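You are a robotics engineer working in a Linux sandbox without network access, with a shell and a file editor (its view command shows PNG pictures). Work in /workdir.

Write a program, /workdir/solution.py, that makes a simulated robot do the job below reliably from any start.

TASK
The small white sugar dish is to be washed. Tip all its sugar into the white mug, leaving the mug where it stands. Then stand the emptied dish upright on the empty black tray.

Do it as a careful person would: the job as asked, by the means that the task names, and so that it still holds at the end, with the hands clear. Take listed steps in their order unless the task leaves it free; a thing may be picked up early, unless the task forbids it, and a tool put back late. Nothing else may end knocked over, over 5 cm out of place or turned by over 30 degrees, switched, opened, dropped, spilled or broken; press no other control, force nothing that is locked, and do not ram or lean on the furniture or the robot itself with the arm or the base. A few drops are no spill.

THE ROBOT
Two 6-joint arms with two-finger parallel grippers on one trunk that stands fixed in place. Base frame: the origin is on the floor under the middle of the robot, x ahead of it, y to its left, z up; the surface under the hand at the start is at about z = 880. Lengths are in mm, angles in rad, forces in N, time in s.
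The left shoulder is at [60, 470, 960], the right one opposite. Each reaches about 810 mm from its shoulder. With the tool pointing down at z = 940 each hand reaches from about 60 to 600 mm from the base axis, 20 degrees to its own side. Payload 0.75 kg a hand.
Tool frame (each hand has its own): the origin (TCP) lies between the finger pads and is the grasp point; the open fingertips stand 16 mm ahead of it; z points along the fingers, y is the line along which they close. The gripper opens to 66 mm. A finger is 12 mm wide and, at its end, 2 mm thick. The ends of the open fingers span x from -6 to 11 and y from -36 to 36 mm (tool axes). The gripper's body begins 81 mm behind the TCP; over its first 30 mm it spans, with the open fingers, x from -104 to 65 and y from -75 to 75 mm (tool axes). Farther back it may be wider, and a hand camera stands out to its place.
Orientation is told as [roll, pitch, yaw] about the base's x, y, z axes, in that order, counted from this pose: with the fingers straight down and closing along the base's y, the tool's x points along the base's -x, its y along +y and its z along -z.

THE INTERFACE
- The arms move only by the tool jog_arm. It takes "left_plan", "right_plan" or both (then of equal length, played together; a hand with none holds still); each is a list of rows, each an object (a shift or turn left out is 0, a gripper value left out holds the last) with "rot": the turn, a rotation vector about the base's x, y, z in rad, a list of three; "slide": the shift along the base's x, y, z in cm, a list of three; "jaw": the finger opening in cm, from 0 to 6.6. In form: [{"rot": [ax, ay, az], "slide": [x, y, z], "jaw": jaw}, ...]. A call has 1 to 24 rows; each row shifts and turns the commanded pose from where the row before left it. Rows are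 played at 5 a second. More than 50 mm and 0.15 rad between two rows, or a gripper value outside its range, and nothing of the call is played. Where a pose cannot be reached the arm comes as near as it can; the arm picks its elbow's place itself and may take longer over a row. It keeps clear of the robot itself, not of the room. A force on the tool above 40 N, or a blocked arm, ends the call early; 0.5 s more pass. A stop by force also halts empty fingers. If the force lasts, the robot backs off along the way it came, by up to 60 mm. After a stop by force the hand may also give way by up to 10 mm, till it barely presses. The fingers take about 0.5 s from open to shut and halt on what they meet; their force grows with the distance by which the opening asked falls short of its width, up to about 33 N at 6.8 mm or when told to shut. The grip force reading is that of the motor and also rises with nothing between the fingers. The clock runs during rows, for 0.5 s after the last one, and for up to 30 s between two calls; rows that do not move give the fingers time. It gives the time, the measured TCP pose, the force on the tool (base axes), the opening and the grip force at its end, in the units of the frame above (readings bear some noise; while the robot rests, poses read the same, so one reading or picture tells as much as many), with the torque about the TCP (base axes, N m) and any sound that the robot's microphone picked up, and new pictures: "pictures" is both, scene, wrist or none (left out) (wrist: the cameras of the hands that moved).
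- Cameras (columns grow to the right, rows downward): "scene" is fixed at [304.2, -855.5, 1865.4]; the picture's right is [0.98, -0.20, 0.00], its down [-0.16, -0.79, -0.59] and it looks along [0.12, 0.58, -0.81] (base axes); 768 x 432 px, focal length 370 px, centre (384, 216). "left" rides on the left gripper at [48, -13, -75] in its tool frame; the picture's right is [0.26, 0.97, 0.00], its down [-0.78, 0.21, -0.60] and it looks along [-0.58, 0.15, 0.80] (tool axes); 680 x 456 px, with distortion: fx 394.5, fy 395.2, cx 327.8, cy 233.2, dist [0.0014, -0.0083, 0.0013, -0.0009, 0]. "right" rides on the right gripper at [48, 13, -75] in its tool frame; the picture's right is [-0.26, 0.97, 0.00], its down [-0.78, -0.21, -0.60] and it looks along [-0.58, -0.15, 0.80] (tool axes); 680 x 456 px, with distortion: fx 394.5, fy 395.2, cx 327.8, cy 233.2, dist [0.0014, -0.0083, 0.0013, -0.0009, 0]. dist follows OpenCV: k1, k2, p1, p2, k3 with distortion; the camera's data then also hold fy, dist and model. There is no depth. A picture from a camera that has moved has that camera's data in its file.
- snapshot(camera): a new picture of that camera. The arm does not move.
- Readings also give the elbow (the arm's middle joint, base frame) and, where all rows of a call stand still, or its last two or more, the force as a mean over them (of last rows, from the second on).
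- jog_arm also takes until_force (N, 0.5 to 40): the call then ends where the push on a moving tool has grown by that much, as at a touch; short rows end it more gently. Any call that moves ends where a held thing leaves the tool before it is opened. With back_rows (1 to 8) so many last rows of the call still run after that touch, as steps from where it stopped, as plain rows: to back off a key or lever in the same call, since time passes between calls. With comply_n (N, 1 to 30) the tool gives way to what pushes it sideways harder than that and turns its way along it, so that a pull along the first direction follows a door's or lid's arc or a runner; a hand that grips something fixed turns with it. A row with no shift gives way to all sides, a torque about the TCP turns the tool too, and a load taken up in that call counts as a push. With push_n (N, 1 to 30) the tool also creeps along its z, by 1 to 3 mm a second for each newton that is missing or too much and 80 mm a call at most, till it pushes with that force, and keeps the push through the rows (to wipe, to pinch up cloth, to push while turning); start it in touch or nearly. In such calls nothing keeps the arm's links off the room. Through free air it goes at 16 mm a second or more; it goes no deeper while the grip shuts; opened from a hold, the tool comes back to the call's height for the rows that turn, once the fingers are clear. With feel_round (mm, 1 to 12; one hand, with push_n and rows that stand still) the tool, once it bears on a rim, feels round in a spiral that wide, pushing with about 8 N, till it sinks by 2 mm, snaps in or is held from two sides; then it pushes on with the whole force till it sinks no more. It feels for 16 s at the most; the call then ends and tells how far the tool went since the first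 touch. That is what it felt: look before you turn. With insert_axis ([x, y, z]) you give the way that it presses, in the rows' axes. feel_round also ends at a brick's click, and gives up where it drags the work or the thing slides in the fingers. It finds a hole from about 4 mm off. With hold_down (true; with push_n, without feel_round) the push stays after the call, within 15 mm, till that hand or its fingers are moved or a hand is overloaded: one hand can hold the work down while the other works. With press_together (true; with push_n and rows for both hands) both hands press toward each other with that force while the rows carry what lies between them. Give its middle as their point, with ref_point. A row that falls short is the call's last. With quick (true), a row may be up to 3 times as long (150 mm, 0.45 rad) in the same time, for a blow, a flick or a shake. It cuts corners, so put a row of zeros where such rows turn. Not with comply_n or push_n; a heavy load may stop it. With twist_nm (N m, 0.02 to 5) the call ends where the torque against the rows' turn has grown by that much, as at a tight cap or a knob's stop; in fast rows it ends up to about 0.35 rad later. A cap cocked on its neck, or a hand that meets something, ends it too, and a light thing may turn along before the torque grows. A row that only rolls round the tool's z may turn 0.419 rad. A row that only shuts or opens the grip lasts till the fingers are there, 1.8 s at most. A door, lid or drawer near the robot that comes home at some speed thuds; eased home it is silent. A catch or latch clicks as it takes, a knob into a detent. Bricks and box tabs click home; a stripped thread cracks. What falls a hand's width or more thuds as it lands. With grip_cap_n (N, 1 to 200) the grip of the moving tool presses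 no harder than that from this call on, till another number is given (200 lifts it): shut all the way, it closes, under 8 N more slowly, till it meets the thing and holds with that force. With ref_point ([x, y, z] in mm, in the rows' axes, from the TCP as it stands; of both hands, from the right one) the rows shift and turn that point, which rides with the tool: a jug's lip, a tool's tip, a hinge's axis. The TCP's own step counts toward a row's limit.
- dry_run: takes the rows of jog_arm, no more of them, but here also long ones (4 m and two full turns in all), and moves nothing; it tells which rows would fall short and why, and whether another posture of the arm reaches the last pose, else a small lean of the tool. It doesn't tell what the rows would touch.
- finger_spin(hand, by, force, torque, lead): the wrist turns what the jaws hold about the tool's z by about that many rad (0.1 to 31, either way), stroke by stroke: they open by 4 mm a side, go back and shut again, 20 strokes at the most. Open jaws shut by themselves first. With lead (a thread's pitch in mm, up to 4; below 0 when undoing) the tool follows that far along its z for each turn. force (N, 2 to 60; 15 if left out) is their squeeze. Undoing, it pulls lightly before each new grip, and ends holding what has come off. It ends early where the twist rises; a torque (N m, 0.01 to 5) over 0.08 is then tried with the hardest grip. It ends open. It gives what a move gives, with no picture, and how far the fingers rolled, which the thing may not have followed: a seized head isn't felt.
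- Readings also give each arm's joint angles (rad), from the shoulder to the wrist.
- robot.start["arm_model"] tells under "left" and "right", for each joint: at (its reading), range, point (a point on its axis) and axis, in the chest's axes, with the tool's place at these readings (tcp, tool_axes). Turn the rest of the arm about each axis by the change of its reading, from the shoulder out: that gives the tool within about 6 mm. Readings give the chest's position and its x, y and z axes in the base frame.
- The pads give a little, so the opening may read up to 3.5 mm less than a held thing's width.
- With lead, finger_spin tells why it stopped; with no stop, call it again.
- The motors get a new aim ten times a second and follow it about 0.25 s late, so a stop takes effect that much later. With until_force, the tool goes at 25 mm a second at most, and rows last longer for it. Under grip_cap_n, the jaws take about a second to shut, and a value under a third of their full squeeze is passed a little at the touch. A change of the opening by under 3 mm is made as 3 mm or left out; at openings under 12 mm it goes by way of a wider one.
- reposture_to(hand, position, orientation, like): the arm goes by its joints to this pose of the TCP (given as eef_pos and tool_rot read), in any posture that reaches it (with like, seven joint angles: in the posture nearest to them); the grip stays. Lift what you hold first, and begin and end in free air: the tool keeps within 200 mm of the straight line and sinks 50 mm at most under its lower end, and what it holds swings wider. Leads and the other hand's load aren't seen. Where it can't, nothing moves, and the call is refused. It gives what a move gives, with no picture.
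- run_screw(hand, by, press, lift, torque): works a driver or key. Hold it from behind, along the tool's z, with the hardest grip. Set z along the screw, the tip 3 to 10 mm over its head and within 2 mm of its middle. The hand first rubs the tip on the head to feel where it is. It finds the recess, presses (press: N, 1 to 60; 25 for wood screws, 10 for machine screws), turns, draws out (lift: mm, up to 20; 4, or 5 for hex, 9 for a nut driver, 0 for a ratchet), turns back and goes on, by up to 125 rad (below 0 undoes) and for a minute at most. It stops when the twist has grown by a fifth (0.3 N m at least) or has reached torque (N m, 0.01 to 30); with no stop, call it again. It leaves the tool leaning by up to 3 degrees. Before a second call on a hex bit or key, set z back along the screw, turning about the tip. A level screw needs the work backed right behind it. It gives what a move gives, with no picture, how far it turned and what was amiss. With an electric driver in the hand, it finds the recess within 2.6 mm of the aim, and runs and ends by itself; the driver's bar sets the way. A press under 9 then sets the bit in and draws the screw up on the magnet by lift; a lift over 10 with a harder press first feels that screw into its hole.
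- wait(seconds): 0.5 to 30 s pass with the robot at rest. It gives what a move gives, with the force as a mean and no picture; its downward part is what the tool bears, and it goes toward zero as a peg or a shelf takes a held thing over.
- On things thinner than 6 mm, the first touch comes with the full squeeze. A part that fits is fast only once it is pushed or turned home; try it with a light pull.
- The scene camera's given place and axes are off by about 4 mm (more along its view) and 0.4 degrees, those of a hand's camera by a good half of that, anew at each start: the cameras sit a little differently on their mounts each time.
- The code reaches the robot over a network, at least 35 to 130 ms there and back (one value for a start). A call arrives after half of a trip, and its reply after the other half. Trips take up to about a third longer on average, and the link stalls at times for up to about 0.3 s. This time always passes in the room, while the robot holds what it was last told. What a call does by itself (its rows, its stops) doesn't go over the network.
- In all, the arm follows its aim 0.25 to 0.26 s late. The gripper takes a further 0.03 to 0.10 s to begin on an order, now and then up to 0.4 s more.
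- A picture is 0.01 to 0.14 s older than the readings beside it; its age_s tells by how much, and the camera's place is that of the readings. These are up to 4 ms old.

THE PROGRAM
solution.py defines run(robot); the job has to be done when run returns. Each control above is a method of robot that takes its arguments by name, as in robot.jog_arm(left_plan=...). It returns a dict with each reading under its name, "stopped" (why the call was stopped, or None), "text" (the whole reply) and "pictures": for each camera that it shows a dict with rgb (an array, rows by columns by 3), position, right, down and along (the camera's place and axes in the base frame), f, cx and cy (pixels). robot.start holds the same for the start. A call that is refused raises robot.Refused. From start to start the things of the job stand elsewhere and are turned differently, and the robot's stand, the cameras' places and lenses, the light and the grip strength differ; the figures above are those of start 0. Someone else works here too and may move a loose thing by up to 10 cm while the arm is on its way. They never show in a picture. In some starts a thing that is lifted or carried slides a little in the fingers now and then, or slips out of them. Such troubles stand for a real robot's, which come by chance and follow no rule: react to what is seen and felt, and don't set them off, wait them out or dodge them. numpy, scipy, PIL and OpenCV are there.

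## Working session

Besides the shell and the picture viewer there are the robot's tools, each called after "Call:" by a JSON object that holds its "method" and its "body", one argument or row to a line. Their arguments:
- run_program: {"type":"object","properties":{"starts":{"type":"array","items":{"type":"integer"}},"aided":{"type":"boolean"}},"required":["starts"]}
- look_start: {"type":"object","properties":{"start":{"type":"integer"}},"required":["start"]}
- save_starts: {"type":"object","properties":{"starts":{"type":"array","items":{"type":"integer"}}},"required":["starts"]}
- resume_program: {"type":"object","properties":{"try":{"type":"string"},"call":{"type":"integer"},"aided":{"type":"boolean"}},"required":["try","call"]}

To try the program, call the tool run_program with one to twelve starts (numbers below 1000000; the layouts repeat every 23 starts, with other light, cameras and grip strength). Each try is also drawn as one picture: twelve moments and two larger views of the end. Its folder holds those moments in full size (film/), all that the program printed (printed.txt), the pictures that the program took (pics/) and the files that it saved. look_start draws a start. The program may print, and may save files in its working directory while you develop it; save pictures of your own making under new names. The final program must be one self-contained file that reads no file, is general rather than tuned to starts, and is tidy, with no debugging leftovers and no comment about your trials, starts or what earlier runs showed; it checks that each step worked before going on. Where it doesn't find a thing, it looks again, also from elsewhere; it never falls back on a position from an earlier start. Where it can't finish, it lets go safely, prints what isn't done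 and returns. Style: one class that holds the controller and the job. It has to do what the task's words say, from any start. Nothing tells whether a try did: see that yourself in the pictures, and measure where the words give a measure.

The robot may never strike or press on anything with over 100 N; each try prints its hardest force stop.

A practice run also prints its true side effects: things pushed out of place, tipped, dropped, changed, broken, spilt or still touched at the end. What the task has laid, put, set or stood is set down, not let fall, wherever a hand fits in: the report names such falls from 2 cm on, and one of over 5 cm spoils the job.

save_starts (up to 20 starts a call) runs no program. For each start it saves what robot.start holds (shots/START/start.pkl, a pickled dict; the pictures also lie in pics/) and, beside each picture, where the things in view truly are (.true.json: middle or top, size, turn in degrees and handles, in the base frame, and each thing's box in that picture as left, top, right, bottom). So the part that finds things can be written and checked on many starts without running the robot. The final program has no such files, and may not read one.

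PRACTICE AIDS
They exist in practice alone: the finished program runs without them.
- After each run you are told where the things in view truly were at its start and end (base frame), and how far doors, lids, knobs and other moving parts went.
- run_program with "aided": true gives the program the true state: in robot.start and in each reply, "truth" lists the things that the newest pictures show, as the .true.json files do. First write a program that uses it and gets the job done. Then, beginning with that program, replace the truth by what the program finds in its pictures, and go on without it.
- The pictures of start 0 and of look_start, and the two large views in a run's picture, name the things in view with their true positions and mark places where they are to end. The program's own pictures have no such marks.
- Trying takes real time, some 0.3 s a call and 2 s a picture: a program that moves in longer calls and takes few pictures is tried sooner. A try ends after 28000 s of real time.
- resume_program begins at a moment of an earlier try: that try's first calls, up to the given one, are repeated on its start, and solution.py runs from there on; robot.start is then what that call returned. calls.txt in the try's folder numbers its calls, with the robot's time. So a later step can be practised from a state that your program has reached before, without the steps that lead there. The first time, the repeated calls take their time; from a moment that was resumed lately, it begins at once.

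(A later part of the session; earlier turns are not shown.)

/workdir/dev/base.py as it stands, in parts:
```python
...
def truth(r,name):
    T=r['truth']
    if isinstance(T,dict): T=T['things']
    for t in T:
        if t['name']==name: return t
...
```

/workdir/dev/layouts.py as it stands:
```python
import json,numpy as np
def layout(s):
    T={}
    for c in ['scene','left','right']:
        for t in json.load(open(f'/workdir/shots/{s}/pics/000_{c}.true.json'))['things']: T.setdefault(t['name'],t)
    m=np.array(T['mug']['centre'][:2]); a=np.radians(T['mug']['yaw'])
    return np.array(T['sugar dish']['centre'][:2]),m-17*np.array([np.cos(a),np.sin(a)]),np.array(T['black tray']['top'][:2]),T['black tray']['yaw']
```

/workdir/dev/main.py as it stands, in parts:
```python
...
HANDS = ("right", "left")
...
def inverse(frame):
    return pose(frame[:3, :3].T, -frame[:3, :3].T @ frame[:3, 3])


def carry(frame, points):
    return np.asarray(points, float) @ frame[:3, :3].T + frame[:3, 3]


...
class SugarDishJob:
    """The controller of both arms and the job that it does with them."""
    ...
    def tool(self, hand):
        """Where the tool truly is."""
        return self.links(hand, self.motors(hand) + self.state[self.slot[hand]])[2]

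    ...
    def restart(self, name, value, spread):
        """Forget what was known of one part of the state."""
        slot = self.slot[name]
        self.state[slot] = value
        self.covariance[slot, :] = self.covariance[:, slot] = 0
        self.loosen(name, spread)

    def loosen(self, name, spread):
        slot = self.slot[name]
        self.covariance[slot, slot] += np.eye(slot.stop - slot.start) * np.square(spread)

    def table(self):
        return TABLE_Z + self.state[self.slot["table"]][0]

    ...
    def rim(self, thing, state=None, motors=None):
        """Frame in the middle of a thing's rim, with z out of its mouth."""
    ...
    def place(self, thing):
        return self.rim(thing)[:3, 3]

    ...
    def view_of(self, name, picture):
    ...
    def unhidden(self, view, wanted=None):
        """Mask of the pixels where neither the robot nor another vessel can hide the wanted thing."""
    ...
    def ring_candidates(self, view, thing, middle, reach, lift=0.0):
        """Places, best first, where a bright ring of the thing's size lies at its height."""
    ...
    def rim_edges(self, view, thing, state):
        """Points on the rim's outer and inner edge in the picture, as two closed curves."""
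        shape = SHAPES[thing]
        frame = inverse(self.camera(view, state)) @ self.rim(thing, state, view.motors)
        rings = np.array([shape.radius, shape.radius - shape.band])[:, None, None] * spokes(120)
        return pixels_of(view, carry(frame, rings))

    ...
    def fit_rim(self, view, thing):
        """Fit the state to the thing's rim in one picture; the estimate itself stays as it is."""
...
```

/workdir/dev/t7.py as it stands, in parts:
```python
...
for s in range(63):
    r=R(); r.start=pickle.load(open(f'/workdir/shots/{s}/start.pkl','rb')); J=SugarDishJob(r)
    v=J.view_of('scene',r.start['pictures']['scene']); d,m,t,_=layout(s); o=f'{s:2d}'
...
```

```bash
cd /workdir; cat dev/t5.py; cat dev/vis.py dev/show.py; ls runs/005_start1 runs/005_start1/pics | head -40; cat shots/0/pics/000_scene.true.json | head -60; python -c "
import pickle
s=pickle.load(open('shots/0/start.pkl','rb'))
for k,v in s.items():
    if k!='pictures': print(k,':',v)
print({k:{a:(b if a!='rgb' else b.shape) for a,b in p.items()} for k,p in s['pictures'].items()})
"
```

```text
import sys; sys.path.insert(0,'/workdir/dev')
from base import *
exec(open('/workdir/dev/ctl.py').read())
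from layouts import layout
np.set_printoptions(linewidth=220,suppress=True)
BOX=[(-8,12,-12,12,-15,16),(-16,20,-28,28,-50,-15),(-24,28,-42,42,-81,-50),(-33,35,-75,75,-112,-81),(-106,-30,-23,23,-132,-81),(35,65,0,26,-100,-66),(-35,35,-40,40,-240,-112)]
P=np.vstack([np.stack(np.meshgrid(*[np.linspace(b[i],b[i+1],int((b[i+1]-b[i])/25)+2) for i in (0,2,4)]),-1).reshape(-1,3) for b in BOX])
def clear(p,R,m):
    X=p+P@R.T; r=np.hypot(*(X[:,:2]-m).T)
    f=lambda rad,top:np.hypot(np.maximum(r-rad,0),np.maximum(X[:,2]-top,0)).min()
    return min(f(37,968),f(72,958)),X[:,2].min()-880,(X[X[:,2]<1030,0].max() if (X[:,2]<1030).any() else 0)-m[0]
h='right'
M_=[layout(s)[1] for s in range(23)]+[np.array(x) for x in [(660,-50),(300,-280),(300,0),(650,-280),(500,50)]]
for side in (-1,):
  for a in (20,28,36):
    for phi in (50,70,90,110):
      gp,gR=grip_pose(np.radians(a),side,10); ph=np.radians(phi)*side; lipd=np.array([np.cos(ph),np.sin(ph),0]); res=[]
      for m in M_:
        az0=np.arctan2(*(m-SH[h][:2])[::-1]); ok=[]
        for da in range(-90,91,15):
            az=az0+np.radians(da); u=Rz(az)@lipd; q=None; worst=9; cl=[]
            for th in range(0,131,10):
                D=rv(np.cross(Z,u)*np.radians(th))@Rz(az); lip=np.r_[m,968]-u*12+Z*np.interp(th,[0,30,60,90,130],[65,52,32,16,14])
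                p,R=lip-D@lipd*43+D@gp,D@gR; q=ik(h,p,R,q)
                if q is None: worst=-1; break
                worst=min(worst,(q-LO).min(),(HI-q).min(),q[4]-0.2,q[2]-0.5); cl.append(clear(p,R,m))
            if worst>0.12: cl=np.array(cl); ok.append((da,cl[:,0].min(),cl[:,1].min(),cl[:,2].max()))
        res.append(ok)
      c=[o for r in res for o in r]
      print(side,a,phi,'n ok',[len(r) for r in res],'clr',np.round(min(o[1] for o in c)),np.round(min(o[2] for o in c)), [o[0] for o in res[2]],[o[0] for o in res[8]])
import numpy as np, cv2
from scipy.ndimage import map_coordinates, gaussian_filter, gaussian_filter1d
from scipy.optimize import least_squares
from base import *
class Cam:
    def __init__(s,p):
        s.rgb=p['rgb']; s.pos=np.array(p['position'],float)
        A=np.array([p['right'],p['down'],p['along']],float).T
        U,_,V=np.linalg.svd(A); s.R=U@V
        s.f=np.array([p['f'],p.get('fy',p['f'])]); s.c=np.array([p['cx'],p['cy']]); s.d=np.array(p.get('dist',[0]*5),float)
        s.g=np.log(s.rgb.astype(np.float32).mean(2)+10)
    def proj(s,P,R=None,pos=None):
        X=(np.asarray(P,float)-(s.pos if pos is None else pos))@(s.R if R is None else R)
        x=X[...,0]/X[...,2]; y=X[...,1]/X[...,2]; r=x*x+y*y; k1,k2,p1,p2,k3=s.d
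        return np.stack([x*k+2*p1*x*y+p2*(r+2*x*x),y*k+p1*(r+2*y*y)+2*p2*x*y],-1)*s.f+s.c
    def samp(s,uv,img=None): return map_coordinates(s.g if img is None else img,[uv[...,1],uv[...,0]],order=1,mode='nearest')
def circ(c,r,n=90,ax=(0,0,1)):
    ax=unit(ax); u=unit(np.cross(ax,[1,0.01,0])); v=np.cross(ax,u); a=np.arange(n)*2*np.pi/n
    return np.array(c,float)+r*(np.cos(a)[:,None]*u+np.sin(a)[:,None]*v)
def normals(uv):
    t=np.roll(uv,-1,0)-np.roll(uv,1,0); n=np.stack([t[:,1],-t[:,0]],1); n/=np.linalg.norm(n,axis=1)[:,None]
    return n*np.sign(((uv-uv.mean(0))*n).sum())
def edges(cam,uv,n,w):
    o=np.arange(-w-2,w+2.01,0.25); P=cam.samp(uv[:,None]+o[None,:,None]*n[:,None])
    G=-gaussian_filter1d(P,3,axis=1,order=1)*4; G[:,np.abs(o)>w]=-1
    k=G.argmax(1); return uv+o[k][:,None]*n, G.max(1)
def draw(im,uv,col,S=1):
    for u in uv: cv2.circle(im,(int((u[0]+.5)*S*16-8),int((u[1]+.5)*S*16-8)),12,col,-1,cv2.LINE_AA,4)
import sys; sys.path.insert(0,'/workdir/dev')
from base import *
np.set_printoptions(linewidth=220,suppress=True)
L=pickle.load(open(sys.argv[1]+'/log.pkl','rb'))
for r in L:
    if 'right_eef_pos' not in r or 'goal' not in r: continue
    f=lambda n:[(t['centre'],t['tilt']) for t in r.get('truth',[]) if t['name']==n]
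    print(r['tag'],r['t'],q6(r,'right').round(2),r['right_ft_force'],r['right_width'],f('sugar dish'),f('mug'), 'SHORT' if 'out of reach' in r['text'] else '')
runs/005_start1:
calls.txt
film
film.png
log.pkl
pics
printed.txt
solution.py

runs/005_start1/pics:
000_left.json
000_left.png
000_right.json
000_right.png
000_scene.json
000_scene.png
004_right.json
004_right.png
004_scene.json
004_scene.png
005_right.json
005_right.png
005_scene.json
005_scene.png
006_right.json
006_right.png
006_scene.json
006_scene.png
007_right.json
007_right.png
007_scene.json
007_scene.png
008_right.json
008_right.png
008_scene.json
008_scene.png
009_left.json
009_left.png
010_right.json
010_right.png
{"time_s": 0.0, "things": [{"name": "sugar dish", "centre": [484.0, 147.0, 903.0], "size": [88.0, 86.0, 45.0], "yaw": 118.0, "tilt": 0, "foot_top_z": [880.0, 925.0], "box": [379, 134, 389, 156]}, {"name": "mug", "centre": [506.0, -192.0, 924.0], "size": [108.0, 74.0, 88.0], "yaw": 153.0, "tilt": 0, "foot_top_z": [880.0, 968.0], "handles": [[461.0, -170.0, 931.0]], "box": [388, 197, 423, 232]}, {"name": "black tray", "top": [495.0, -514.0, 884.0], "size": [294.0, 234.0], "yaw": -13.0}, {"name": "kettle switch", "centre": [634.0, 412.0, 918.0], "handles": [[629.0, 410.0, 922.0]], "moves": "turns", "axis": [0.5, -0.87, 0.0], "pivot": [668.0, 432.0, 918.0], "now": 0.0, "shut_open": [0.0, 14.0], "box": [396, 91, 407, 98]}, {"name": "kettle lid", "centre": [731.0, 464.0, 1095.0], "handles": [[730.0, 481.0, 1118.0]], "moves": "turns", "axis": [1.0, 0.0, 0.0], "pivot": [730.0, 406.0, 1095.0], "now": -0.0, "shut_open": [0.0, 82.0], "box": [408, 34, 439, 54]}, {"name": "serving tray", "centre": [495.0, -514.0, 889.0], "size": [328.0, 267.0, 18.0], "yaw": -13.0, "tilt": 0, "foot_top_z": [880.0, 898.0],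 "box": [365, 269, 495, 367]}]}stopped : None
text : t: 0.0
left_eef_pos: [300.5, 470.2, 1157.9]
left_tool_rot: [0.0, 0.007, -0.002]
left_ft_force: [-1.0, 0.1, 0.2]
left_moment: [0.02, 0.01, 0.02]
left_width: 66.0
left_grip_force: 0.0
left_joint angles: [0.0, -0.337, 0.0, 1.587, 0.0, 1.899, -0.002]
left_elbow: [16.8, 470.0, 1262.9]
right_eef_pos: [302.9, -289.1, 1216.5]
right_tool_rot: [-0.003, 0.004, 0.0]
right_ft_force: [0.8, -0.3, 0.3]
right_moment: [-0.02, 0.02, 0.0]
right_width: 66.0
right_grip_force: 0.1
right_joint angles: [0.641, -0.044, 0.0, 1.075, 0.0, 2.115, 0.641]
right_elbow: [97.1, -442.0, 1262.1]
chest position: [-0.1, 0.1, 960.1]
chest axes: [[1.0, -0.0004, 0.0], [0.0004, 1.0, 0.0], [0.0, 0.0, 1.0]]
t : 0.0
left_eef_pos : [300.5, 470.2, 1157.9]
left_tool_rot : [0.0, 0.007, -0.002]
left_ft_force : [-1.0, 0.1, 0.2]
left_moment : [0.02, 0.01, 0.02]
left_width : 66.0
left_grip_force : 0.0
left_joint angles : [0.0, -0.337, 0.0, 1.587, 0.0, 1.899, -0.002]
left_elbow : [16.8, 470.0, 1262.9]
right_eef_pos : [302.9, -289.1, 1216.5]
right_tool_rot : [-0.003, 0.004, 0.0]
right_ft_force : [0.8, -0.3, 0.3]
right_moment : [-0.02, 0.02, 0.0]
right_width : 66.0
right_grip_force : 0.1
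right_joint angles : [0.641, -0.044, 0.0, 1.075, 0.0, 2.115, 0.641]
right_elbow : [97.1, -442.0, 1262.1]
chest position : [-0.1, 0.1, 960.1]
chest axes : [[1.0, -0.0004, 0.0], [0.0004, 1.0, 0.0], [0.0, 0.0, 1.0]]
arm_model : {'left': {'at': [-0.00087, -0.33702, 0.0, 1.58685, 0.00017, 1.89962, -0.00244], 'range': [[-3.05433, 3.05433], [-1.81514, 1.22173], [0.0, 0.0], [0.03491, 3.10669], [-3.05433, 3.05433], [-1.8326, 2.19911], [-3.05433, 3.05433]], 'point': [[60.0, 470.0, -48.0], [60.0, 470.0, 0.0], [60.0, 470.0, 0.0], [17.0, 470.0, 302.8], [206.8, 470.1, 365.9], [301.7, 470.2, 397.4], [300.8, 470.2, 292.7]], 'axis': [[0.0, 0.0, -1.0], [-0.0008, 1.0, 0.0], [0.0, 0.0, 0.0], [-0.0008, 1.0, 0.0], [-0.9489, -0.0008, -0.3154], [-0.0008, 1.0, -0.0001], [0.0079, 0.0001, 1.0]], 'slides': [False, False, False, False, False, False, False], 'tcp': [300.2, 470.2, 197.7], 'tool_axes': [[-1.0, 0.0008, 0.0071], [0.0008, 1.0, -0.0001], [-0.0071, -0.0001, -1.0]]}, 'right': {'at': [0.64036, -0.04294, 0.0, 1.0753, -0.00017, 2.11551, 0.63984], 'range': [[-3.05433, 3.05433], [-1.81514, 1.22173], [0.0, 0.0], [0.03491, 3.10669], [-3.05433, 3.05433], [-1.8326, 2.19911], [-3.05433, 3.05433]], 'point': [[60.0, -470.0, -48.1], [60.0, -470.0, 0.0], [60.0, -470.0, 0.0], [97.4, -442.1, 302.3], [235.1, -339.6, 404.8], [303.9, -288.3, 456.1], [303.4, -288.7, 351.4]], 'axis': [[0.0, 0.0, 1.0], [-0.5975, 0.8019, 0.0], [0.0, 0.0, 0.0], [-0.5975, 0.8019, 0.0], [0.6884, 0.513, 0.5128], [-0.5974, 0.8019, -0.0002], [-0.005, -0.0039, -1.0]], 'slides': [False, False, False, False, False, False, False], 'tcp': [303.0, -289.0, 256.4], 'tool_axes': [[-1.0, 0.0003, 0.0042], [0.0003, 1.0, -0.0039], [-0.0042, -0.0039, -1.0]]}}
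{'scene': {'position': array([ 304.2, -855.5, 1865.4]), 'right': array([ 0.9794, -0.2019,  0.    ]), 'down': array([-0.1629, -0.7901, -0.5909]), 'along': array([ 0.1193,  0.5787, -0.8068]), 'f': 369.6, 'cx': 384.0, 'cy': 216.0, 'age_s': 0.047, 'rgb': (432, 768, 3)}, 'right': {'position': array([ 255.5, -276.3, 1292. ]), 'right': array([ 0.2564,  0.9666, -0.0034]), 'down': array([ 0.7783, -0.2043,  0.5938]), 'along': array([ 0.5732, -0.1549, -0.8047]), 'f': 394.5, 'cx': 327.8, 'cy': 233.2, 'fy': 395.2, 'dist': array([ 0.0014, -0.0083,  0.0013, -0.0009,  0.    ]), 'model': 'radial', 'age_s': 0.045, 'rgb': (456, 680, 3)}, 'left': {'position': array([ 253.8,  457.7, 1233.1]), 'right': array([-0.2552,  0.9669,  0.003 ]), 'down': array([0.7804, 0.2041, 0.591 ]), 'along': array([ 0.5708,  0.1532, -0.8067]), 'f': 394.5, 'cx': 327.8, 'cy': 233.2, 'fy': 395.2, 'dist': array([ 0.0014, -0.0083,  0.0013, -0.0009,  0.    ]), 'model': 'radial', 'age_s': 0.018, 'rgb': (456, 680, 3)}}
```

View /workdir/start0/pics/000_scene.png

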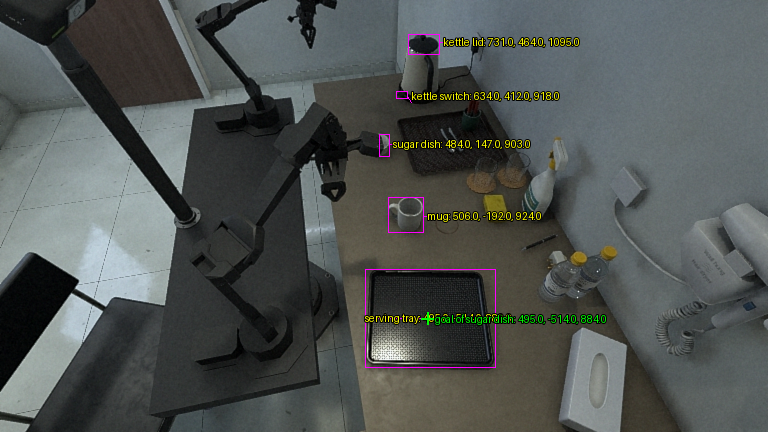

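```bash
cd /workdir; python - <<'E'
import pickle
for d in ['004_start1','004_start16','005_start1','005_start16']:
    L=pickle.load(open(f'runs/{d}/log.pkl','rb'))
    print(d,[(i,r['tag'],list(r.get('pictures',{}).keys())) for i,r in enumerate(L)])
r=[r for r in L if r['tag'].endswith('L')][0]
print({k:v for k,v in r.items() if k not in('pictures','truth')})
E
cat runs/005_start1/calls.txt | head -30
```

```text
004_start1 [(0, 'base', ['right']), (1, 'j0_0.15', ['right']), (2, 'j0_0', ['right']), (3, 'j0_-0.15', ['right']), (4, 'j0_0', ['right']), (5, 'j1_0.15', ['right']), (6, 'j1_0', ['right']), (7, 'j1_-0.15', ['right']), (8, 'j1_0', ['right']), (9, 'j2_0.15', ['right']), (10, 'j2_0', ['right']), (11, 'j2_-0.15', ['right']), (12, 'j2_0', ['right']), (13, 'j3_0.15', ['right']), (14, 'j3_0', ['right']), (15, 'j3_-0.15', ['right']), (16, 'j3_0', ['right']), (17, 'j4_0.15', ['right']), (18, 'j4_0', ['right']), (19, 'j4_-0.15', ['right']), (20, 'j4_0', ['right']), (21, 'j5_0.15', ['right']), (22, 'j5_0', ['right']), (23, 'j5_-0.15', ['right']), (24, 'j5_0', ['right']), (25, 'all_0.01', ['right']), (26, 'all_0.02', ['right']), (27, 'all_0.03', ['right']), (28, 'all_0.04', ['right']), (29, 'all_0.05', ['right']), (30, 'all_0.04', ['right']), (31, 'all_0.03', ['right']), (32, 'all_0.02', ['right']), (33, 'all_0.01', ['right']), (34, 'all_0', ['right']), (35, 'all_-0.01', ['right']), (36, 'all_-0.02', ['right']), (37, 'all_-0.03', ['right']), (38, 'all_-0.04', ['right']), (39, 'wide0', ['right']), (40, 'wide1', ['right']), (41, 'wide2', ['right']), (42, 'wide3', ['right']), (43, 'wide4', []), (44, 'wide4', ['right']), (45, 'wide5', ['right']), (46, 'base', ['right'])]
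004_start16 [(0, 'base', ['right']), (1, 'j0_0.15', ['right']), (2, 'j0_0', ['right']), (3, 'j0_-0.15', ['right']), (4, 'j0_0', ['right']), (5, 'j1_0.15', ['right']), (6, 'j1_0', ['right']), (7, 'j1_-0.15', ['right']), (8, 'j1_0', ['right']), (9, 'j2_0.15', ['right']), (10, 'j2_0', ['right']), (11, 'j2_-0.15', ['right']), (12, 'j2_0', ['right']), (13, 'j3_0.15', ['right']), (14, 'j3_0', ['right']), (15, 'j3_-0.15', ['right']), (16, 'j3_0', ['right']), (17, 'j4_0.15', ['right']), (18, 'j4_0', ['right']), (19, 'j4_-0.15', ['right']), (20, 'j4_0', ['right']), (21, 'j5_0.15', ['right']), (22, 'j5_0', ['right']), (23, 'j5_-0.15', ['right']), (24, 'j5_0', ['right']), (25, 'all_0.01', ['right']), (26, 'all_0.02', ['right']), (27, 'all_0.03', ['right']), (28, 'all_0.04', ['right']), (29, 'all_0.05', ['right']), (30, 'all_0.04', ['right']), (31, 'all_0.03', ['right']), (32, 'all_0.02', ['right']), (33, 'all_0.01', ['right']), (34, 'all_0', ['right']), (35, 'all_-0.01', ['right']), (36, 'all_-0.02', ['right']), (37, 'all_-0.03', ['right']), (38, 'all_-0.04', ['right']), (39, 'wide0', ['right']), (40, 'wide1', ['right']), (41, 'wide2', ['right']), (42, 'wide3', ['right']), (43, 'wide4', []), (44, 'wide4', ['right']), (45, 'wide5', ['right']), (46, 'base', ['right'])]
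005_start1 [(0, 'obs', []), (1, 'above', []), (2, 'pre', ['scene', 'right']), (3, 'down', ['scene', 'right']), (4, 'down', ['scene', 'right']), (5, 'down', ['scene', 'right']), (6, 'shut', ['scene', 'right']), (7, 'shutL', ['left']), (8, 'lift', ['scene', 'right']), (9, 'lift2', ['scene', 'right']), (10, 'liftL', ['left']), (11, 'over', ['scene', 'right']), (12, 'over', ['scene', 'right']), (13, 'overL', ['left']), (14, 'pour10', ['scene', 'right']), (15, 'pourL10', ['left']), (16, 'pour20', ['scene', 'right']), (17, 'pourL20', ['left']), (18, 'pour30', ['scene', 'right']), (19, 'pourL30', ['left']), (20, 'pour40', ['scene', 'right']), (21, 'pourL40', ['left']), (22, 'pour50', ['scene', 'right']), (23, 'pourL50', ['left']), (24, 'pour60', ['scene', 'right']), (25, 'pourL60', ['left']), (26, 'pour70', ['scene', 'right']), (27, 'pourL70', ['left']), (28, 'pour80', ['scene', 'right']), (29, 'pourL80', ['left']), (30, 'pour90', ['scene', 'right']), (31, 'pourL90', ['left']), (32, 'pour100', ['scene', 'right']), (33, 'pourL100', ['left']), (34, 'pour110', ['scene', 'right']), (35, 'pourL110', ['left']), (36, 'pour120', ['scene', 'right']), (37, 'pourL120', ['left']), (38, 'pour130', ['scene', 'right']), (39, 'pourL130', ['left']), (40, 'back', []), (41, 'back', ['scene', 'right']), (42, 'backL', ['left']), (43, 'tray', []), (44, 'tray', []), (45, 'low', []), (46, 'low', ['scene', 'right']), (47, 'low', ['scene', 'right']), (48, 'low', ['scene', 'right']), (49, 'set', ['scene']), (50, 'set', ['scene']), (51, 'set', ['scene']), (52, 'set', ['scene']), (53, 'set', ['scene']), (54, 'set', ['scene']), (55, 'set', ['scene']), (56, 'open', ['scene', 'right']), (57, 'up', ['scene', 'right']), (58, 'up', ['scene', 'right'])]
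005_start16 [(0, 'obs', []), (1, 'above', []), (2, 'pre', ['scene', 'right']), (3, 'pre', ['scene', 'right']), (4, 'down', ['scene', 'right']), (5, 'down', ['scene', 'right']), (6, 'down', ['scene', 'right']), (7, 'down', ['scene', 'right']), (8, 'shut', ['scene', 'right']), (9, 'shutL', ['left']), (10, 'lift', ['scene', 'right']), (11, 'lift2', ['scene', 'right']), (12, 'liftL', ['left']), (13, 'over', ['scene', 'right']), (14, 'over', ['scene', 'right']), (15, 'over', ['scene', 'right']), (16, 'over', ['scene', 'right']), (17, 'overL', ['left']), (18, 'pour10', ['scene', 'right']), (19, 'pourL10', ['left']), (20, 'pour20', ['scene', 'right']), (21, 'pourL20', ['left']), (22, 'pour30', ['scene', 'right']), (23, 'pourL30', ['left']), (24, 'pour40', ['scene', 'right']), (25, 'pourL40', ['left']), (26, 'pour50', ['scene', 'right']), (27, 'pourL50', ['left']), (28, 'pour60', ['scene', 'right']), (29, 'pourL60', ['left']), (30, 'pour70', ['scene', 'right']), (31, 'pourL70', ['left']), (32, 'pour80', ['scene', 'right']), (33, 'pourL80', ['left']), (34, 'pour90', ['scene', 'right']), (35, 'pourL90', ['left']), (36, 'pour100', ['scene', 'right']), (37, 'pourL100', ['left']), (38, 'pour110', ['scene', 'right']), (39, 'pourL110', ['left']), (40, 'pour120', ['scene', 'right']), (41, 'pourL120', ['left']), (42, 'pour130', ['scene', 'right']), (43, 'pourL130', ['left']), (44, 'back', []), (45, 'back', ['scene', 'right']), (46, 'backL', ['left']), (47, 'tray', []), (48, 'low', ['scene', 'right']), (49, 'low', ['scene', 'right']), (50, 'set', ['scene']), (51, 'set', ['scene']), (52, 'set', ['scene']), (53, 'set', ['scene']), (54, 'set', ['scene']), (55, 'set', ['scene']), (56, 'set', ['scene']), (57, 'open', ['scene', 'right']), (58, 'up', ['scene', 'right']), (59, 'up', ['scene', 'right'])]
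{'stopped': None, 'text': 'taken', 'taken': '', 'tag': 'shutL', 'cmd': {'right': (array([433.67168547,   8.47052289, 892.97160861]), array([[-0.35088643, -0.92867812,  0.1201485 ],
       [-0.71782778,  0.34914871,  0.60234414],
       [-0.60133352,  0.12510845, -0.7891425 ]])), 'left': (array([ 271.8137988 ,   74.06201495, 1134.93299613]), array([[-0.51464158,  0.82894734,  0.21906703],
       [ 0.76601729,  0.55930653, -0.31684967],
       [-0.38517731,  0.00474512, -0.92283039]]))}}
1 4.2 s jog_arm
2 7.7 s jog_arm
3 9.1 s jog_arm
4 10.8 s jog_arm
5 11.6 s jog_arm
6 12.4 s jog_arm
7 14.2 s jog_arm
8 14.4 s snapshot
9 16.0 s jog_arm
10 18.4 s jog_arm
11 18.4 s snapshot
12 23.0 s jog_arm
13 23.8 s jog_arm
14 23.9 s snapshot
15 25.4 s jog_arm
16 25.5 s snapshot
17 27.1 s jog_arm
18 27.1 s snapshot
19 28.7 s jog_arm
20 29.0 s snapshot
21 30.7 s jog_arm
22 30.8 s snapshot
23 33.5 s jog_arm
24 33.5 s snapshot
25 36.1 s jog_arm
26 36.2 s snapshot
27 38.8 s jog_arm
28 38.8 s snapshot
29 41.4 s jog_arm
30 41.5 s snapshot
```

View /workdir/runs/005_start1/film.png

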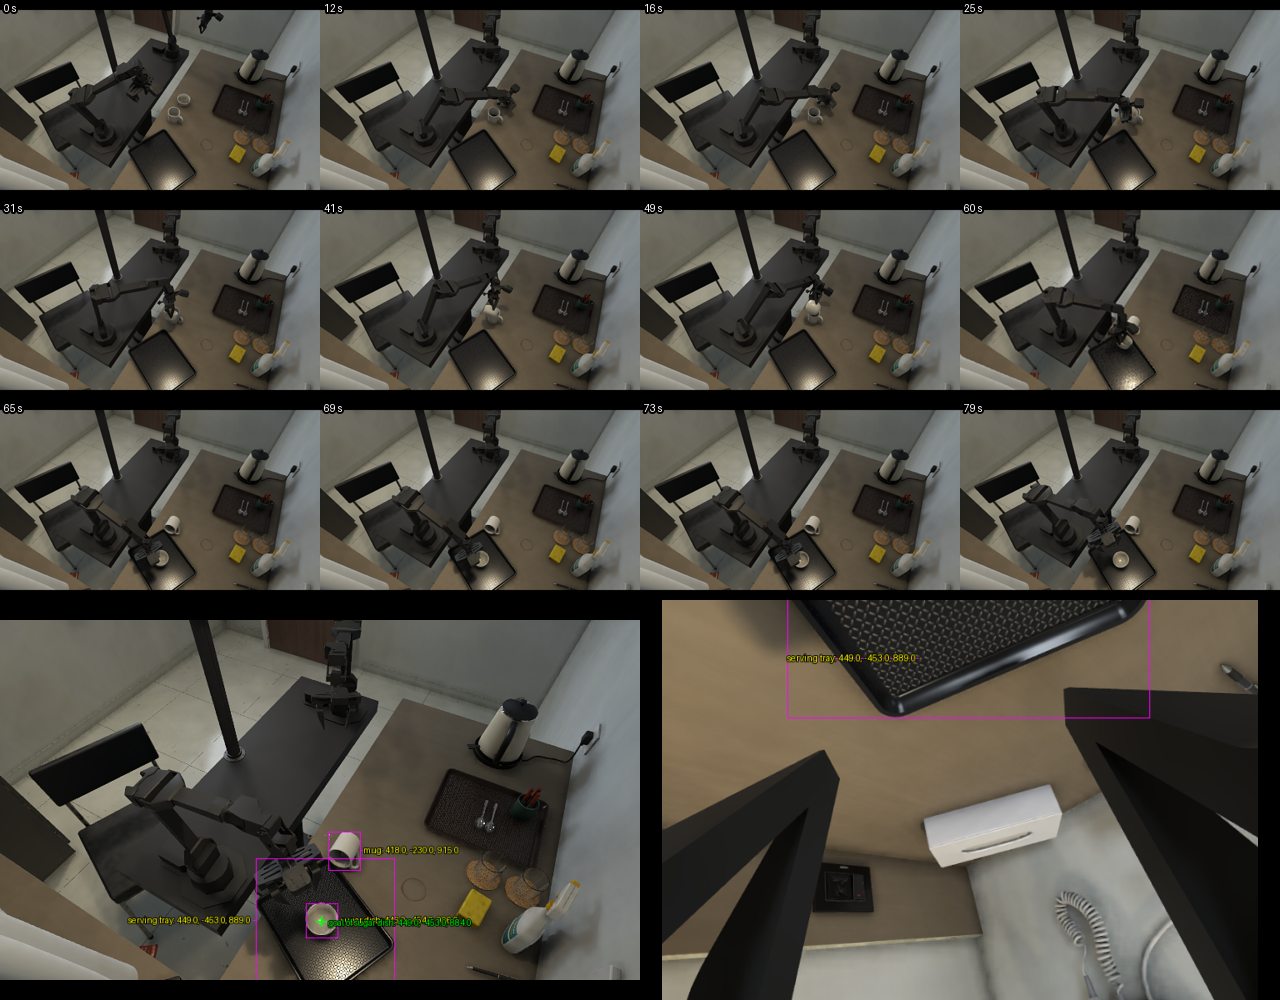

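```bash
cd /workdir; cat > dev/t8.py <<'E'
import sys,pickle,time; sys.path.insert(0,'/workdir/dev')
from main import *
from base import true_xy, truth
from layouts import layout
np.set_printoptions(linewidth=220,suppress=True,precision=1)
class R: pass
s=int(sys.argv[1]); L=pickle.load(open(f'/workdir/runs/005_start{s}/log.pkl','rb'))
r=R(); r.start=pickle.load(open(f'/workdir/shots/{s}/start.pkl','rb')); J=SugarDishJob(r)
d,m,t,_=layout(s); TR={'dish':d,'mug':m}
v=J.view_of('scene',r.start['pictures']['scene'])
tiles=[]
def show(v,th,f,tag):
    im=v.rgb.astype(np.uint8).copy(); cl=J.unhidden(v,th); im[cl<.5]=im[cl<.5]*0.6+np.array([0,0,60])
    for st,c in ((J.state,(255,0,0)),(f.state if f else None,(0,255,0))):
        if st is None: continue
        for u in J.rim_edges(v,th,st).reshape(-1,2)[::2]:
            if np.abs(u).max()<2000: cv2.circle(im,(int(u[0]*16),int(u[1]*16)),10,c,-1,cv2.LINE_AA,4)
    if v.name=='scene':
        c=J.rim_edges(v,th,J.state).reshape(-1,2).mean(0).astype(int); im=cv2.resize(cv2.getRectSubPix(im,(136,91),(float(c[0]),float(c[1]))),(680,456))
    cv2.putText(im,tag,(5,25),0,0.7,(255,255,0),2); tiles.append(im)
def fit(v,th,tag):
    t0=time.time(); f=J.fit_rim(v,th)
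    txt=f'{tag} {v.name} {th} '+(f'm{f.match:.2f} s{f.shown:.2f} sur{f.surprise:.1f}' if f else 'none')
    if f: show(v,th,f,txt)
    ok=f and f.match>0.5 and f.surprise<5
    if ok: J.state,J.covariance=f.state,f.covariance
    print(txt,'ok' if ok else '--',f'{time.time()-t0:.1f}s','dq',J.state[J.slot['right']]*1000,'dish',J.place('dish')[:2]-d if not J.holder else J.state[J.slot['seat']]*[1,1,1,57,57],'mug',J.place('mug')[:2]-m,'tab %.1f'%J.table())
for th in TR:
    sc,p=J.ring_candidates(v,th,(480,-20),400)[0]; J.restart(th,[*p[:2],0],[30,30,.3]); J.seen.add(th)
for th in TR: fit(v,th,'start')
for h in HANDS:
    v=J.view_of(h,r.start['pictures'][h])
    for th in TR: fit(v,th,'start')
for i,q in enumerate(L[:int(sys.argv[2])]):
    if 'right_eef_pos' in q: J.reading=q
    if q['tag']=='shut' and not J.holder:
        J.grip=inverse(J.tool('right'))@J.rim('dish'); J.holder='right'; J.restart('seat',0,[3,3,3,.08,.08])
    if J.holder: J.loosen('seat',[.5,.5,.5,.01,.01])
    if q['tag'] in('down',) or (q['tag'].startswith('pour') and not q['tag'].endswith(('30','60','90','120'))): continue
    for n,p in q.get('pictures',{}).items():
        v=J.view_of(n,p)
        for th in TR: fit(v,th,f'{i} {q["tag"]}')
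    if J.holder and 'truth' in q and q.get('pictures'):
        t=truth(q,'sugar dish')
        if t: rim=J.rim('dish'); print('      dish centre err',carry(rim,[0,0,-22.5])-t['centre'],'tilt %.1f'%np.degrees(np.arccos(rim[2,2])),t['tilt'])
for k in range(0,len(tiles),12):
    T=tiles[k:k+12]; T+=[T[0]*0]*(12-len(T))
    cv2.imwrite(f'/tmp/t8_{k//12}.png',np.vstack([np.hstack(T[i:i+3]) for i in range(0,12,3)])[...,::-1])
E
python dev/t8.py 1 38
```

```text
start scene dish m0.70 s1.00 sur0.3 ok 0.1s dq [0. 0. 0. 0. 0. 0.] dish [  4.2 -13.2] mug [ 4.7 -9.5] tab 880.3
start scene mug m1.00 s1.00 sur0.3 ok 0.1s dq [0. 0. 0. 0. 0. 0.] dish [  4.7 -14.5] mug [  5.7 -12.6] tab 880.6
start right dish m0.39 s0.20 sur2.6 -- 0.1s dq [0. 0. 0. 0. 0. 0.] dish [  4.7 -14.5] mug [  5.7 -12.6] tab 880.6
start right mug m0.99 s0.57 sur2.4 ok 0.1s dq [ -3.5   4.2   2.3 -13.3  -1.3 152.7] dish [-1.1 -9.1] mug [ 0.3 -7.9] tab 880.6
start left dish none -- 0.0s dq [ -3.5   4.2   2.3 -13.3  -1.3 152.7] dish [-1.1 -9.1] mug [ 0.3 -7.9] tab 880.6
start left mug none -- 0.0s dq [ -3.5   4.2   2.3 -13.3  -1.3 152.7] dish [-1.1 -9.1] mug [ 0.3 -7.9] tab 880.6
2 pre scene dish none -- 0.1s dq [ -3.5   4.2   2.3 -13.3  -1.3 152.7] dish [-1.1 -9.1] mug [ 0.3 -7.9] tab 880.6
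2 pre scene mug m0.99 s1.00 sur0.3 ok 0.1s dq [ -3.6   3.9   2.2 -13.5  -1.1 157.1] dish [ -0.3 -10.2] mug [ 1.  -8.7] tab 880.9
2 pre right dish m0.60 s0.42 sur0.7 ok 0.1s dq [ -2.8   2.6   1.7 -17.3   3.7 162.4] dish [ -0.2 -13.3] mug [  1.2 -11.4] tab 880.4
2 pre right mug none -- 0.0s dq [ -2.8   2.6   1.7 -17.3   3.7 162.4] dish [ -0.2 -13.3] mug [  1.2 -11.4] tab 880.4
6 shut scene dish none -- 0.1s dq [ -2.8   2.6   1.7 -17.3   3.7 162.4] dish [0. 0. 0. 0. 0.] mug [  1.2 -11.4] tab 880.4
6 shut scene mug m0.99 s1.00 sur0.2 ok 0.1s dq [ -3.2   2.5   1.7 -17.3   3.4 162.3] dish [0. 0. 0. 0. 0.] mug [  1.4 -11.4] tab 880.5
6 shut right dish none -- 0.1s dq [ -3.2   2.5   1.7 -17.3   3.4 162.3] dish [0. 0. 0. 0. 0.] mug [  1.4 -11.4] tab 880.5
6 shut right mug none -- 0.0s dq [ -3.2   2.5   1.7 -17.3   3.4 162.3] dish [0. 0. 0. 0. 0.] mug [  1.4 -11.4] tab 880.5
      dish centre err [  3.1 -13.4  -0.1] tilt 0.0 1
7 shutL left dish m0.96 s0.74 sur1.6 ok 0.1s dq [  0.9   0.8   1.6 -16.7   3.9 162.7] dish [-1.3  0.6  1.3  2.6 -1.8] mug [ -0.3 -10.2] tab 881.2
7 shutL left mug m0.77 s0.97 sur1.8 ok 0.1s dq [  5.2   1.9   1.2 -14.3   5.  161.9] dish [-1.4  0.5  1.1  0.9 -0. ] mug [-2.6 -8.3] tab 880.8
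      dish centre err [-2.6 -9.6  1.7] tilt 1.0 1
8 lift scene dish none -- 0.1s dq [  5.2   1.9   1.2 -14.3   5.  161.9] dish [-1.4  0.5  1.1  0.9 -0. ] mug [-2.6 -8.3] tab 880.8
8 lift scene mug m0.98 s1.00 sur0.2 ok 0.1s dq [  4.9   1.9   1.3 -14.3   4.8 161.9] dish [-1.4  0.6  1.1  0.9 -0. ] mug [-2.4 -8.3] tab 880.9
8 lift right dish m0.52 s0.10 sur0.7 ok 0.1s dq [  5.3   0.7   2.1 -15.1   4.7 162.4] dish [-0.6  0.9  1.7  0.8 -0.2] mug [-2.7 -8.5] tab 881.0
8 lift right mug none -- 0.0s dq [  5.3   0.7   2.1 -15.1   4.7 162.4] dish [-0.6  0.9  1.7  0.8 -0.2] mug [-2.7 -8.5] tab 881.0
      dish centre err [-1.7 -8.4  2.9] tilt 0.7 1
9 lift2 scene dish none -- 0.1s dq [  5.3   0.7   2.1 -15.1   4.7 162.4] dish [-0.6  0.9  1.7  0.8 -0.2] mug [-2.7 -8.5] tab 881.0
9 lift2 scene mug m1.00 s1.00 sur0.2 ok 0.1s dq [  5.1   0.7   2.1 -15.1   4.5 162.4] dish [-0.7  0.9  1.7  0.8 -0.2] mug [-2.6 -8.5] tab 881.0
9 lift2 right dish m0.58 s0.11 sur0.3 ok 0.1s dq [  5.    0.9   2.  -14.2   4.8 164. ] dish [-0.6  0.7  1.8  0.7 -0.4] mug [-2.7 -8.5] tab 881.1
9 lift2 right mug none -- 0.0s dq [  5.    0.9   2.  -14.2   4.8 164. ] dish [-0.6  0.7  1.8  0.7 -0.4] mug [-2.7 -8.5] tab 881.1
      dish centre err [-0.5 -7.9  3. ] tilt 1.0 2
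10 liftL left dish m0.78 s0.40 sur3.3 ok 0.2s dq [  9.7  -0.5   0.6 -15.7   6.7 162.4] dish [-1.9  1.2  0.2  0.9 -0.9] mug [-4.7 -7.3] tab 881.4
10 liftL left mug m0.88 s1.00 sur0.5 ok 0.1s dq [ 10.5  -0.6   1.3 -15.1   6.1 161.6] dish [-1.9  1.3  0.1  0.9 -0.8] mug [-5.  -6.8] tab 881.3
      dish centre err [-4.1 -5.9  2.2] tilt 1.4 2
11 over scene dish none -- 0.1s dq [ 10.5  -0.6   1.3 -15.1   6.1 161.6] dish [-1.9  1.3  0.1  0.9 -0.8] mug [-5.  -6.8] tab 881.3
11 over scene mug none -- 0.1s dq [ 10.5  -0.6   1.3 -15.1   6.1 161.6] dish [-1.9  1.3  0.1  0.9 -0.8] mug [-5.  -6.8] tab 881.3
11 over right dish m0.48 s0.11 sur0.4 -- 0.1s dq [ 10.5  -0.6   1.3 -15.1   6.1 161.6] dish [-1.9  1.3  0.1  0.9 -0.8] mug [-5.  -6.8] tab 881.3
11 over right mug none -- 0.1s dq [ 10.5  -0.6   1.3 -15.1   6.1 161.6] dish [-1.9  1.3  0.1  0.9 -0.8] mug [-5.  -6.8] tab 881.3
      dish centre err [-7.2 -3.8  0.3] tilt 3.1 3
12 over scene dish none -- 0.1s dq [ 10.5  -0.6   1.3 -15.1   6.1 161.6] dish [-1.9  1.3  0.1  0.9 -0.8] mug [-5.  -6.8] tab 881.3
12 over scene mug none -- 0.1s dq [ 10.5  -0.6   1.3 -15.1   6.1 161.6] dish [-1.9  1.3  0.1  0.9 -0.8] mug [-5.  -6.8] tab 881.3
12 over right dish m0.32 s0.12 sur0.5 -- 0.1s dq [ 10.5  -0.6   1.3 -15.1   6.1 161.6] dish [-1.9  1.3  0.1  0.9 -0.8] mug [-5.  -6.8] tab 881.3
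12 over right mug none -- 0.1s dq [ 10.5  -0.6   1.3 -15.1   6.1 161.6] dish [-1.9  1.3  0.1  0.9 -0.8] mug [-5.  -6.8] tab 881.3
      dish centre err [-7.6 -4.   0.6] tilt 1.3 2
13 overL left dish m0.83 s0.71 sur1.4 ok 0.1s dq [ 11.1   2.9  -2.9 -15.8   5.9 157.6] dish [-1.4  1.   0.8  1.1 -1.4] mug [-3.9 -5.7] tab 880.6
13 overL left mug m0.95 s1.00 sur0.5 ok 0.1s dq [ 11.4   2.6  -2.4 -15.5   5.7 157.4] dish [-1.4  1.1  0.8  1.  -1.4] mug [-4.1 -5.5] tab 880.7
      dish centre err [-6.4 -3.9  2.3] tilt 1.9 2
18 pour30 scene dish m0.52 s0.19 sur1.3 ok 0.1s dq [ 11.    1.5  -1.3 -13.2   4.  156.5] dish [-0.7  1.3 -0.6  0.5 -0.9] mug [-4.3 -4.5] tab 880.8
18 pour30 scene mug m0.90 s0.25 sur0.1 ok 0.1s dq [ 11.    1.5  -1.3 -13.2   4.  156.4] dish [-0.7  1.3 -0.6  0.5 -0.8] mug [-4.3 -4.5] tab 880.8
18 pour30 right dish m0.50 s0.11 sur0.6 -- 0.1s dq [ 11.    1.5  -1.3 -13.2   4.  156.4] dish [-0.7  1.3 -0.6  0.5 -0.8] mug [-4.3 -4.5] tab 880.8
18 pour30 right mug none -- 0.1s dq [ 11.    1.5  -1.3 -13.2   4.  156.4] dish [-0.7  1.3 -0.6  0.5 -0.8] mug [-4.3 -4.5] tab 880.8
      dish centre err [-5.4 -2.9  3. ] tilt 30.3 30
19 pourL30 left dish m0.85 s0.76 sur1.8 ok 0.2s dq [  9.7   2.7  -2.2  -8.8   2.8 159.6] dish [-2.4  1.3 -1.2  0.2 -0.9] mug [-3.9 -3.5] tab 881.2
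19 pourL30 left mug m0.95 s1.00 sur0.4 ok 0.1s dq [  9.7   2.5  -2.   -8.6   2.7 159.8] dish [-2.4  1.3 -1.2  0.2 -1. ] mug [-3.9 -3.5] tab 881.3
      dish centre err [-6.5 -1.6  1.6] tilt 30.3 30
24 pour60 scene dish m0.31 s0.57 sur1.4 -- 0.1s dq [  9.7   2.5  -2.   -8.6   2.7 159.8] dish [-2.4  1.3 -1.2  0.2 -1. ] mug [-3.9 -3.5] tab 881.3
24 pour60 scene mug m1.00 s0.14 sur0.1 ok 0.1s dq [  9.6   2.5  -2.   -8.5   2.8 159.9] dish [-2.4  1.3 -1.2  0.2 -1. ] mug [-3.9 -3.5] tab 881.3
24 pour60 right dish m0.50 s0.10 sur1.2 -- 0.1s dq [  9.6   2.5  -2.   -8.5   2.8 159.9] dish [-2.4  1.3 -1.2  0.2 -1. ] mug [-3.9 -3.5] tab 881.3
24 pour60 right mug none -- 0.1s dq [  9.6   2.5  -2.   -8.5   2.8 159.9] dish [-2.4  1.3 -1.2  0.2 -1. ] mug [-3.9 -3.5] tab 881.3
      dish centre err [-5.5 -0.3  2.3] tilt 60.2 60
25 pourL60 left dish m0.83 s0.35 sur0.6 ok 0.1s dq [  9.5   2.9  -3.   -8.9   3.1 159.3] dish [-2.6  1.1 -1.6 -0.4 -0.8] mug [-3.7 -3.4] tab 881.3
25 pourL60 left mug m0.82 s1.00 sur0.5 ok 0.1s dq [  9.9   2.7  -2.6  -8.7   3.  159.1] dish [-2.5  1.1 -1.5 -0.4 -0.8] mug [-4.  -3.2] tab 881.3
      dish centre err [-6.  -0.6  2.3] tilt 60.5 60
30 pour90 scene dish m0.31 s0.80 sur2.6 -- 0.1s dq [  9.9   2.7  -2.6  -8.7   3.  159.1] dish [-2.5  1.1 -1.5 -0.4 -0.8] mug [-4.  -3.2] tab 881.3
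30 pour90 scene mug m0.78 s0.23 sur0.0 ok 0.1s dq [  9.9   2.7  -2.6  -8.7   3.1 159.2] dish [-2.5  1.1 -1.5 -0.4 -0.8] mug [-4.  -3.2] tab 881.3
30 pour90 right dish m0.56 s0.10 sur0.9 ok 0.1s dq [  9.7   2.4  -2.5  -7.9   2.3 160.4] dish [-1.8  1.3 -1.2 -1.8 -0.8] mug [-3.8 -3.1] tab 881.6
30 pour90 right mug none -- 0.1s dq [  9.7   2.4  -2.5  -7.9   2.3 160.4] dish [-1.8  1.3 -1.2 -1.8 -0.8] mug [-3.8 -3.1] tab 881.6
      dish centre err [-6.   1.5  3. ] tilt 91.0 89
31 pourL90 left dish none -- 0.1s dq [  9.7   2.4  -2.5  -7.9   2.3 160.4] dish [-1.8  1.3 -1.2 -1.8 -0.8] mug [-3.8 -3.1] tab 881.6
31 pourL90 left mug none -- 0.1s dq [  9.7   2.4  -2.5  -7.9   2.3 160.4] dish [-1.8  1.3 -1.2 -1.8 -0.8] mug [-3.8 -3.1] tab 881.6
      dish centre err [-6.   0.5  3. ] tilt 91.0 89
36 pour120 scene dish m0.27 s0.75 sur2.0 -- 0.1s dq [  9.7   2.4  -2.5  -7.9   2.3 160.4] dish [-1.8  1.3 -1.2 -1.8 -0.8] mug [-3.8 -3.1] tab 881.6
36 pour120 scene mug m0.70 s0.38 sur0.1 ok 0.1s dq [  9.7   2.4  -2.5  -7.9   2.4 160.4] dish [-1.8  1.3 -1.2 -1.8 -0.8] mug [-3.8 -3.1] tab 881.6
36 pour120 right dish m0.58 s0.10 sur1.8 ok 0.1s dq [  9.4   2.2  -2.2  -6.9   2.1 162. ] dish [-1.1  1.1  0.7 -0.8  0.1] mug [-3.8 -3.1] tab 881.7
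36 pour120 right mug none -- 0.0s dq [  9.4   2.2  -2.2  -6.9   2.1 162. ] dish [-1.1  1.1  0.7 -0.8  0.1] mug [-3.8 -3.1] tab 881.7
      dish centre err [-5.4  4.1  1.5] tilt 109.0 109
37 pourL120 left dish none -- 0.1s dq [  9.4   2.2  -2.2  -6.9   2.1 162. ] dish [-1.1  1.1  0.7 -0.8  0.1] mug [-3.8 -3.1] tab 881.7
37 pourL120 left mug none -- 0.1s dq [  9.4   2.2  -2.2  -6.9   2.1 162. ] dish [-1.1  1.1  0.7 -0.8  0.1] mug [-3.8 -3.1] tab 881.7
      dish centre err [-5.4  4.1  2.5] tilt 109.0 109
```

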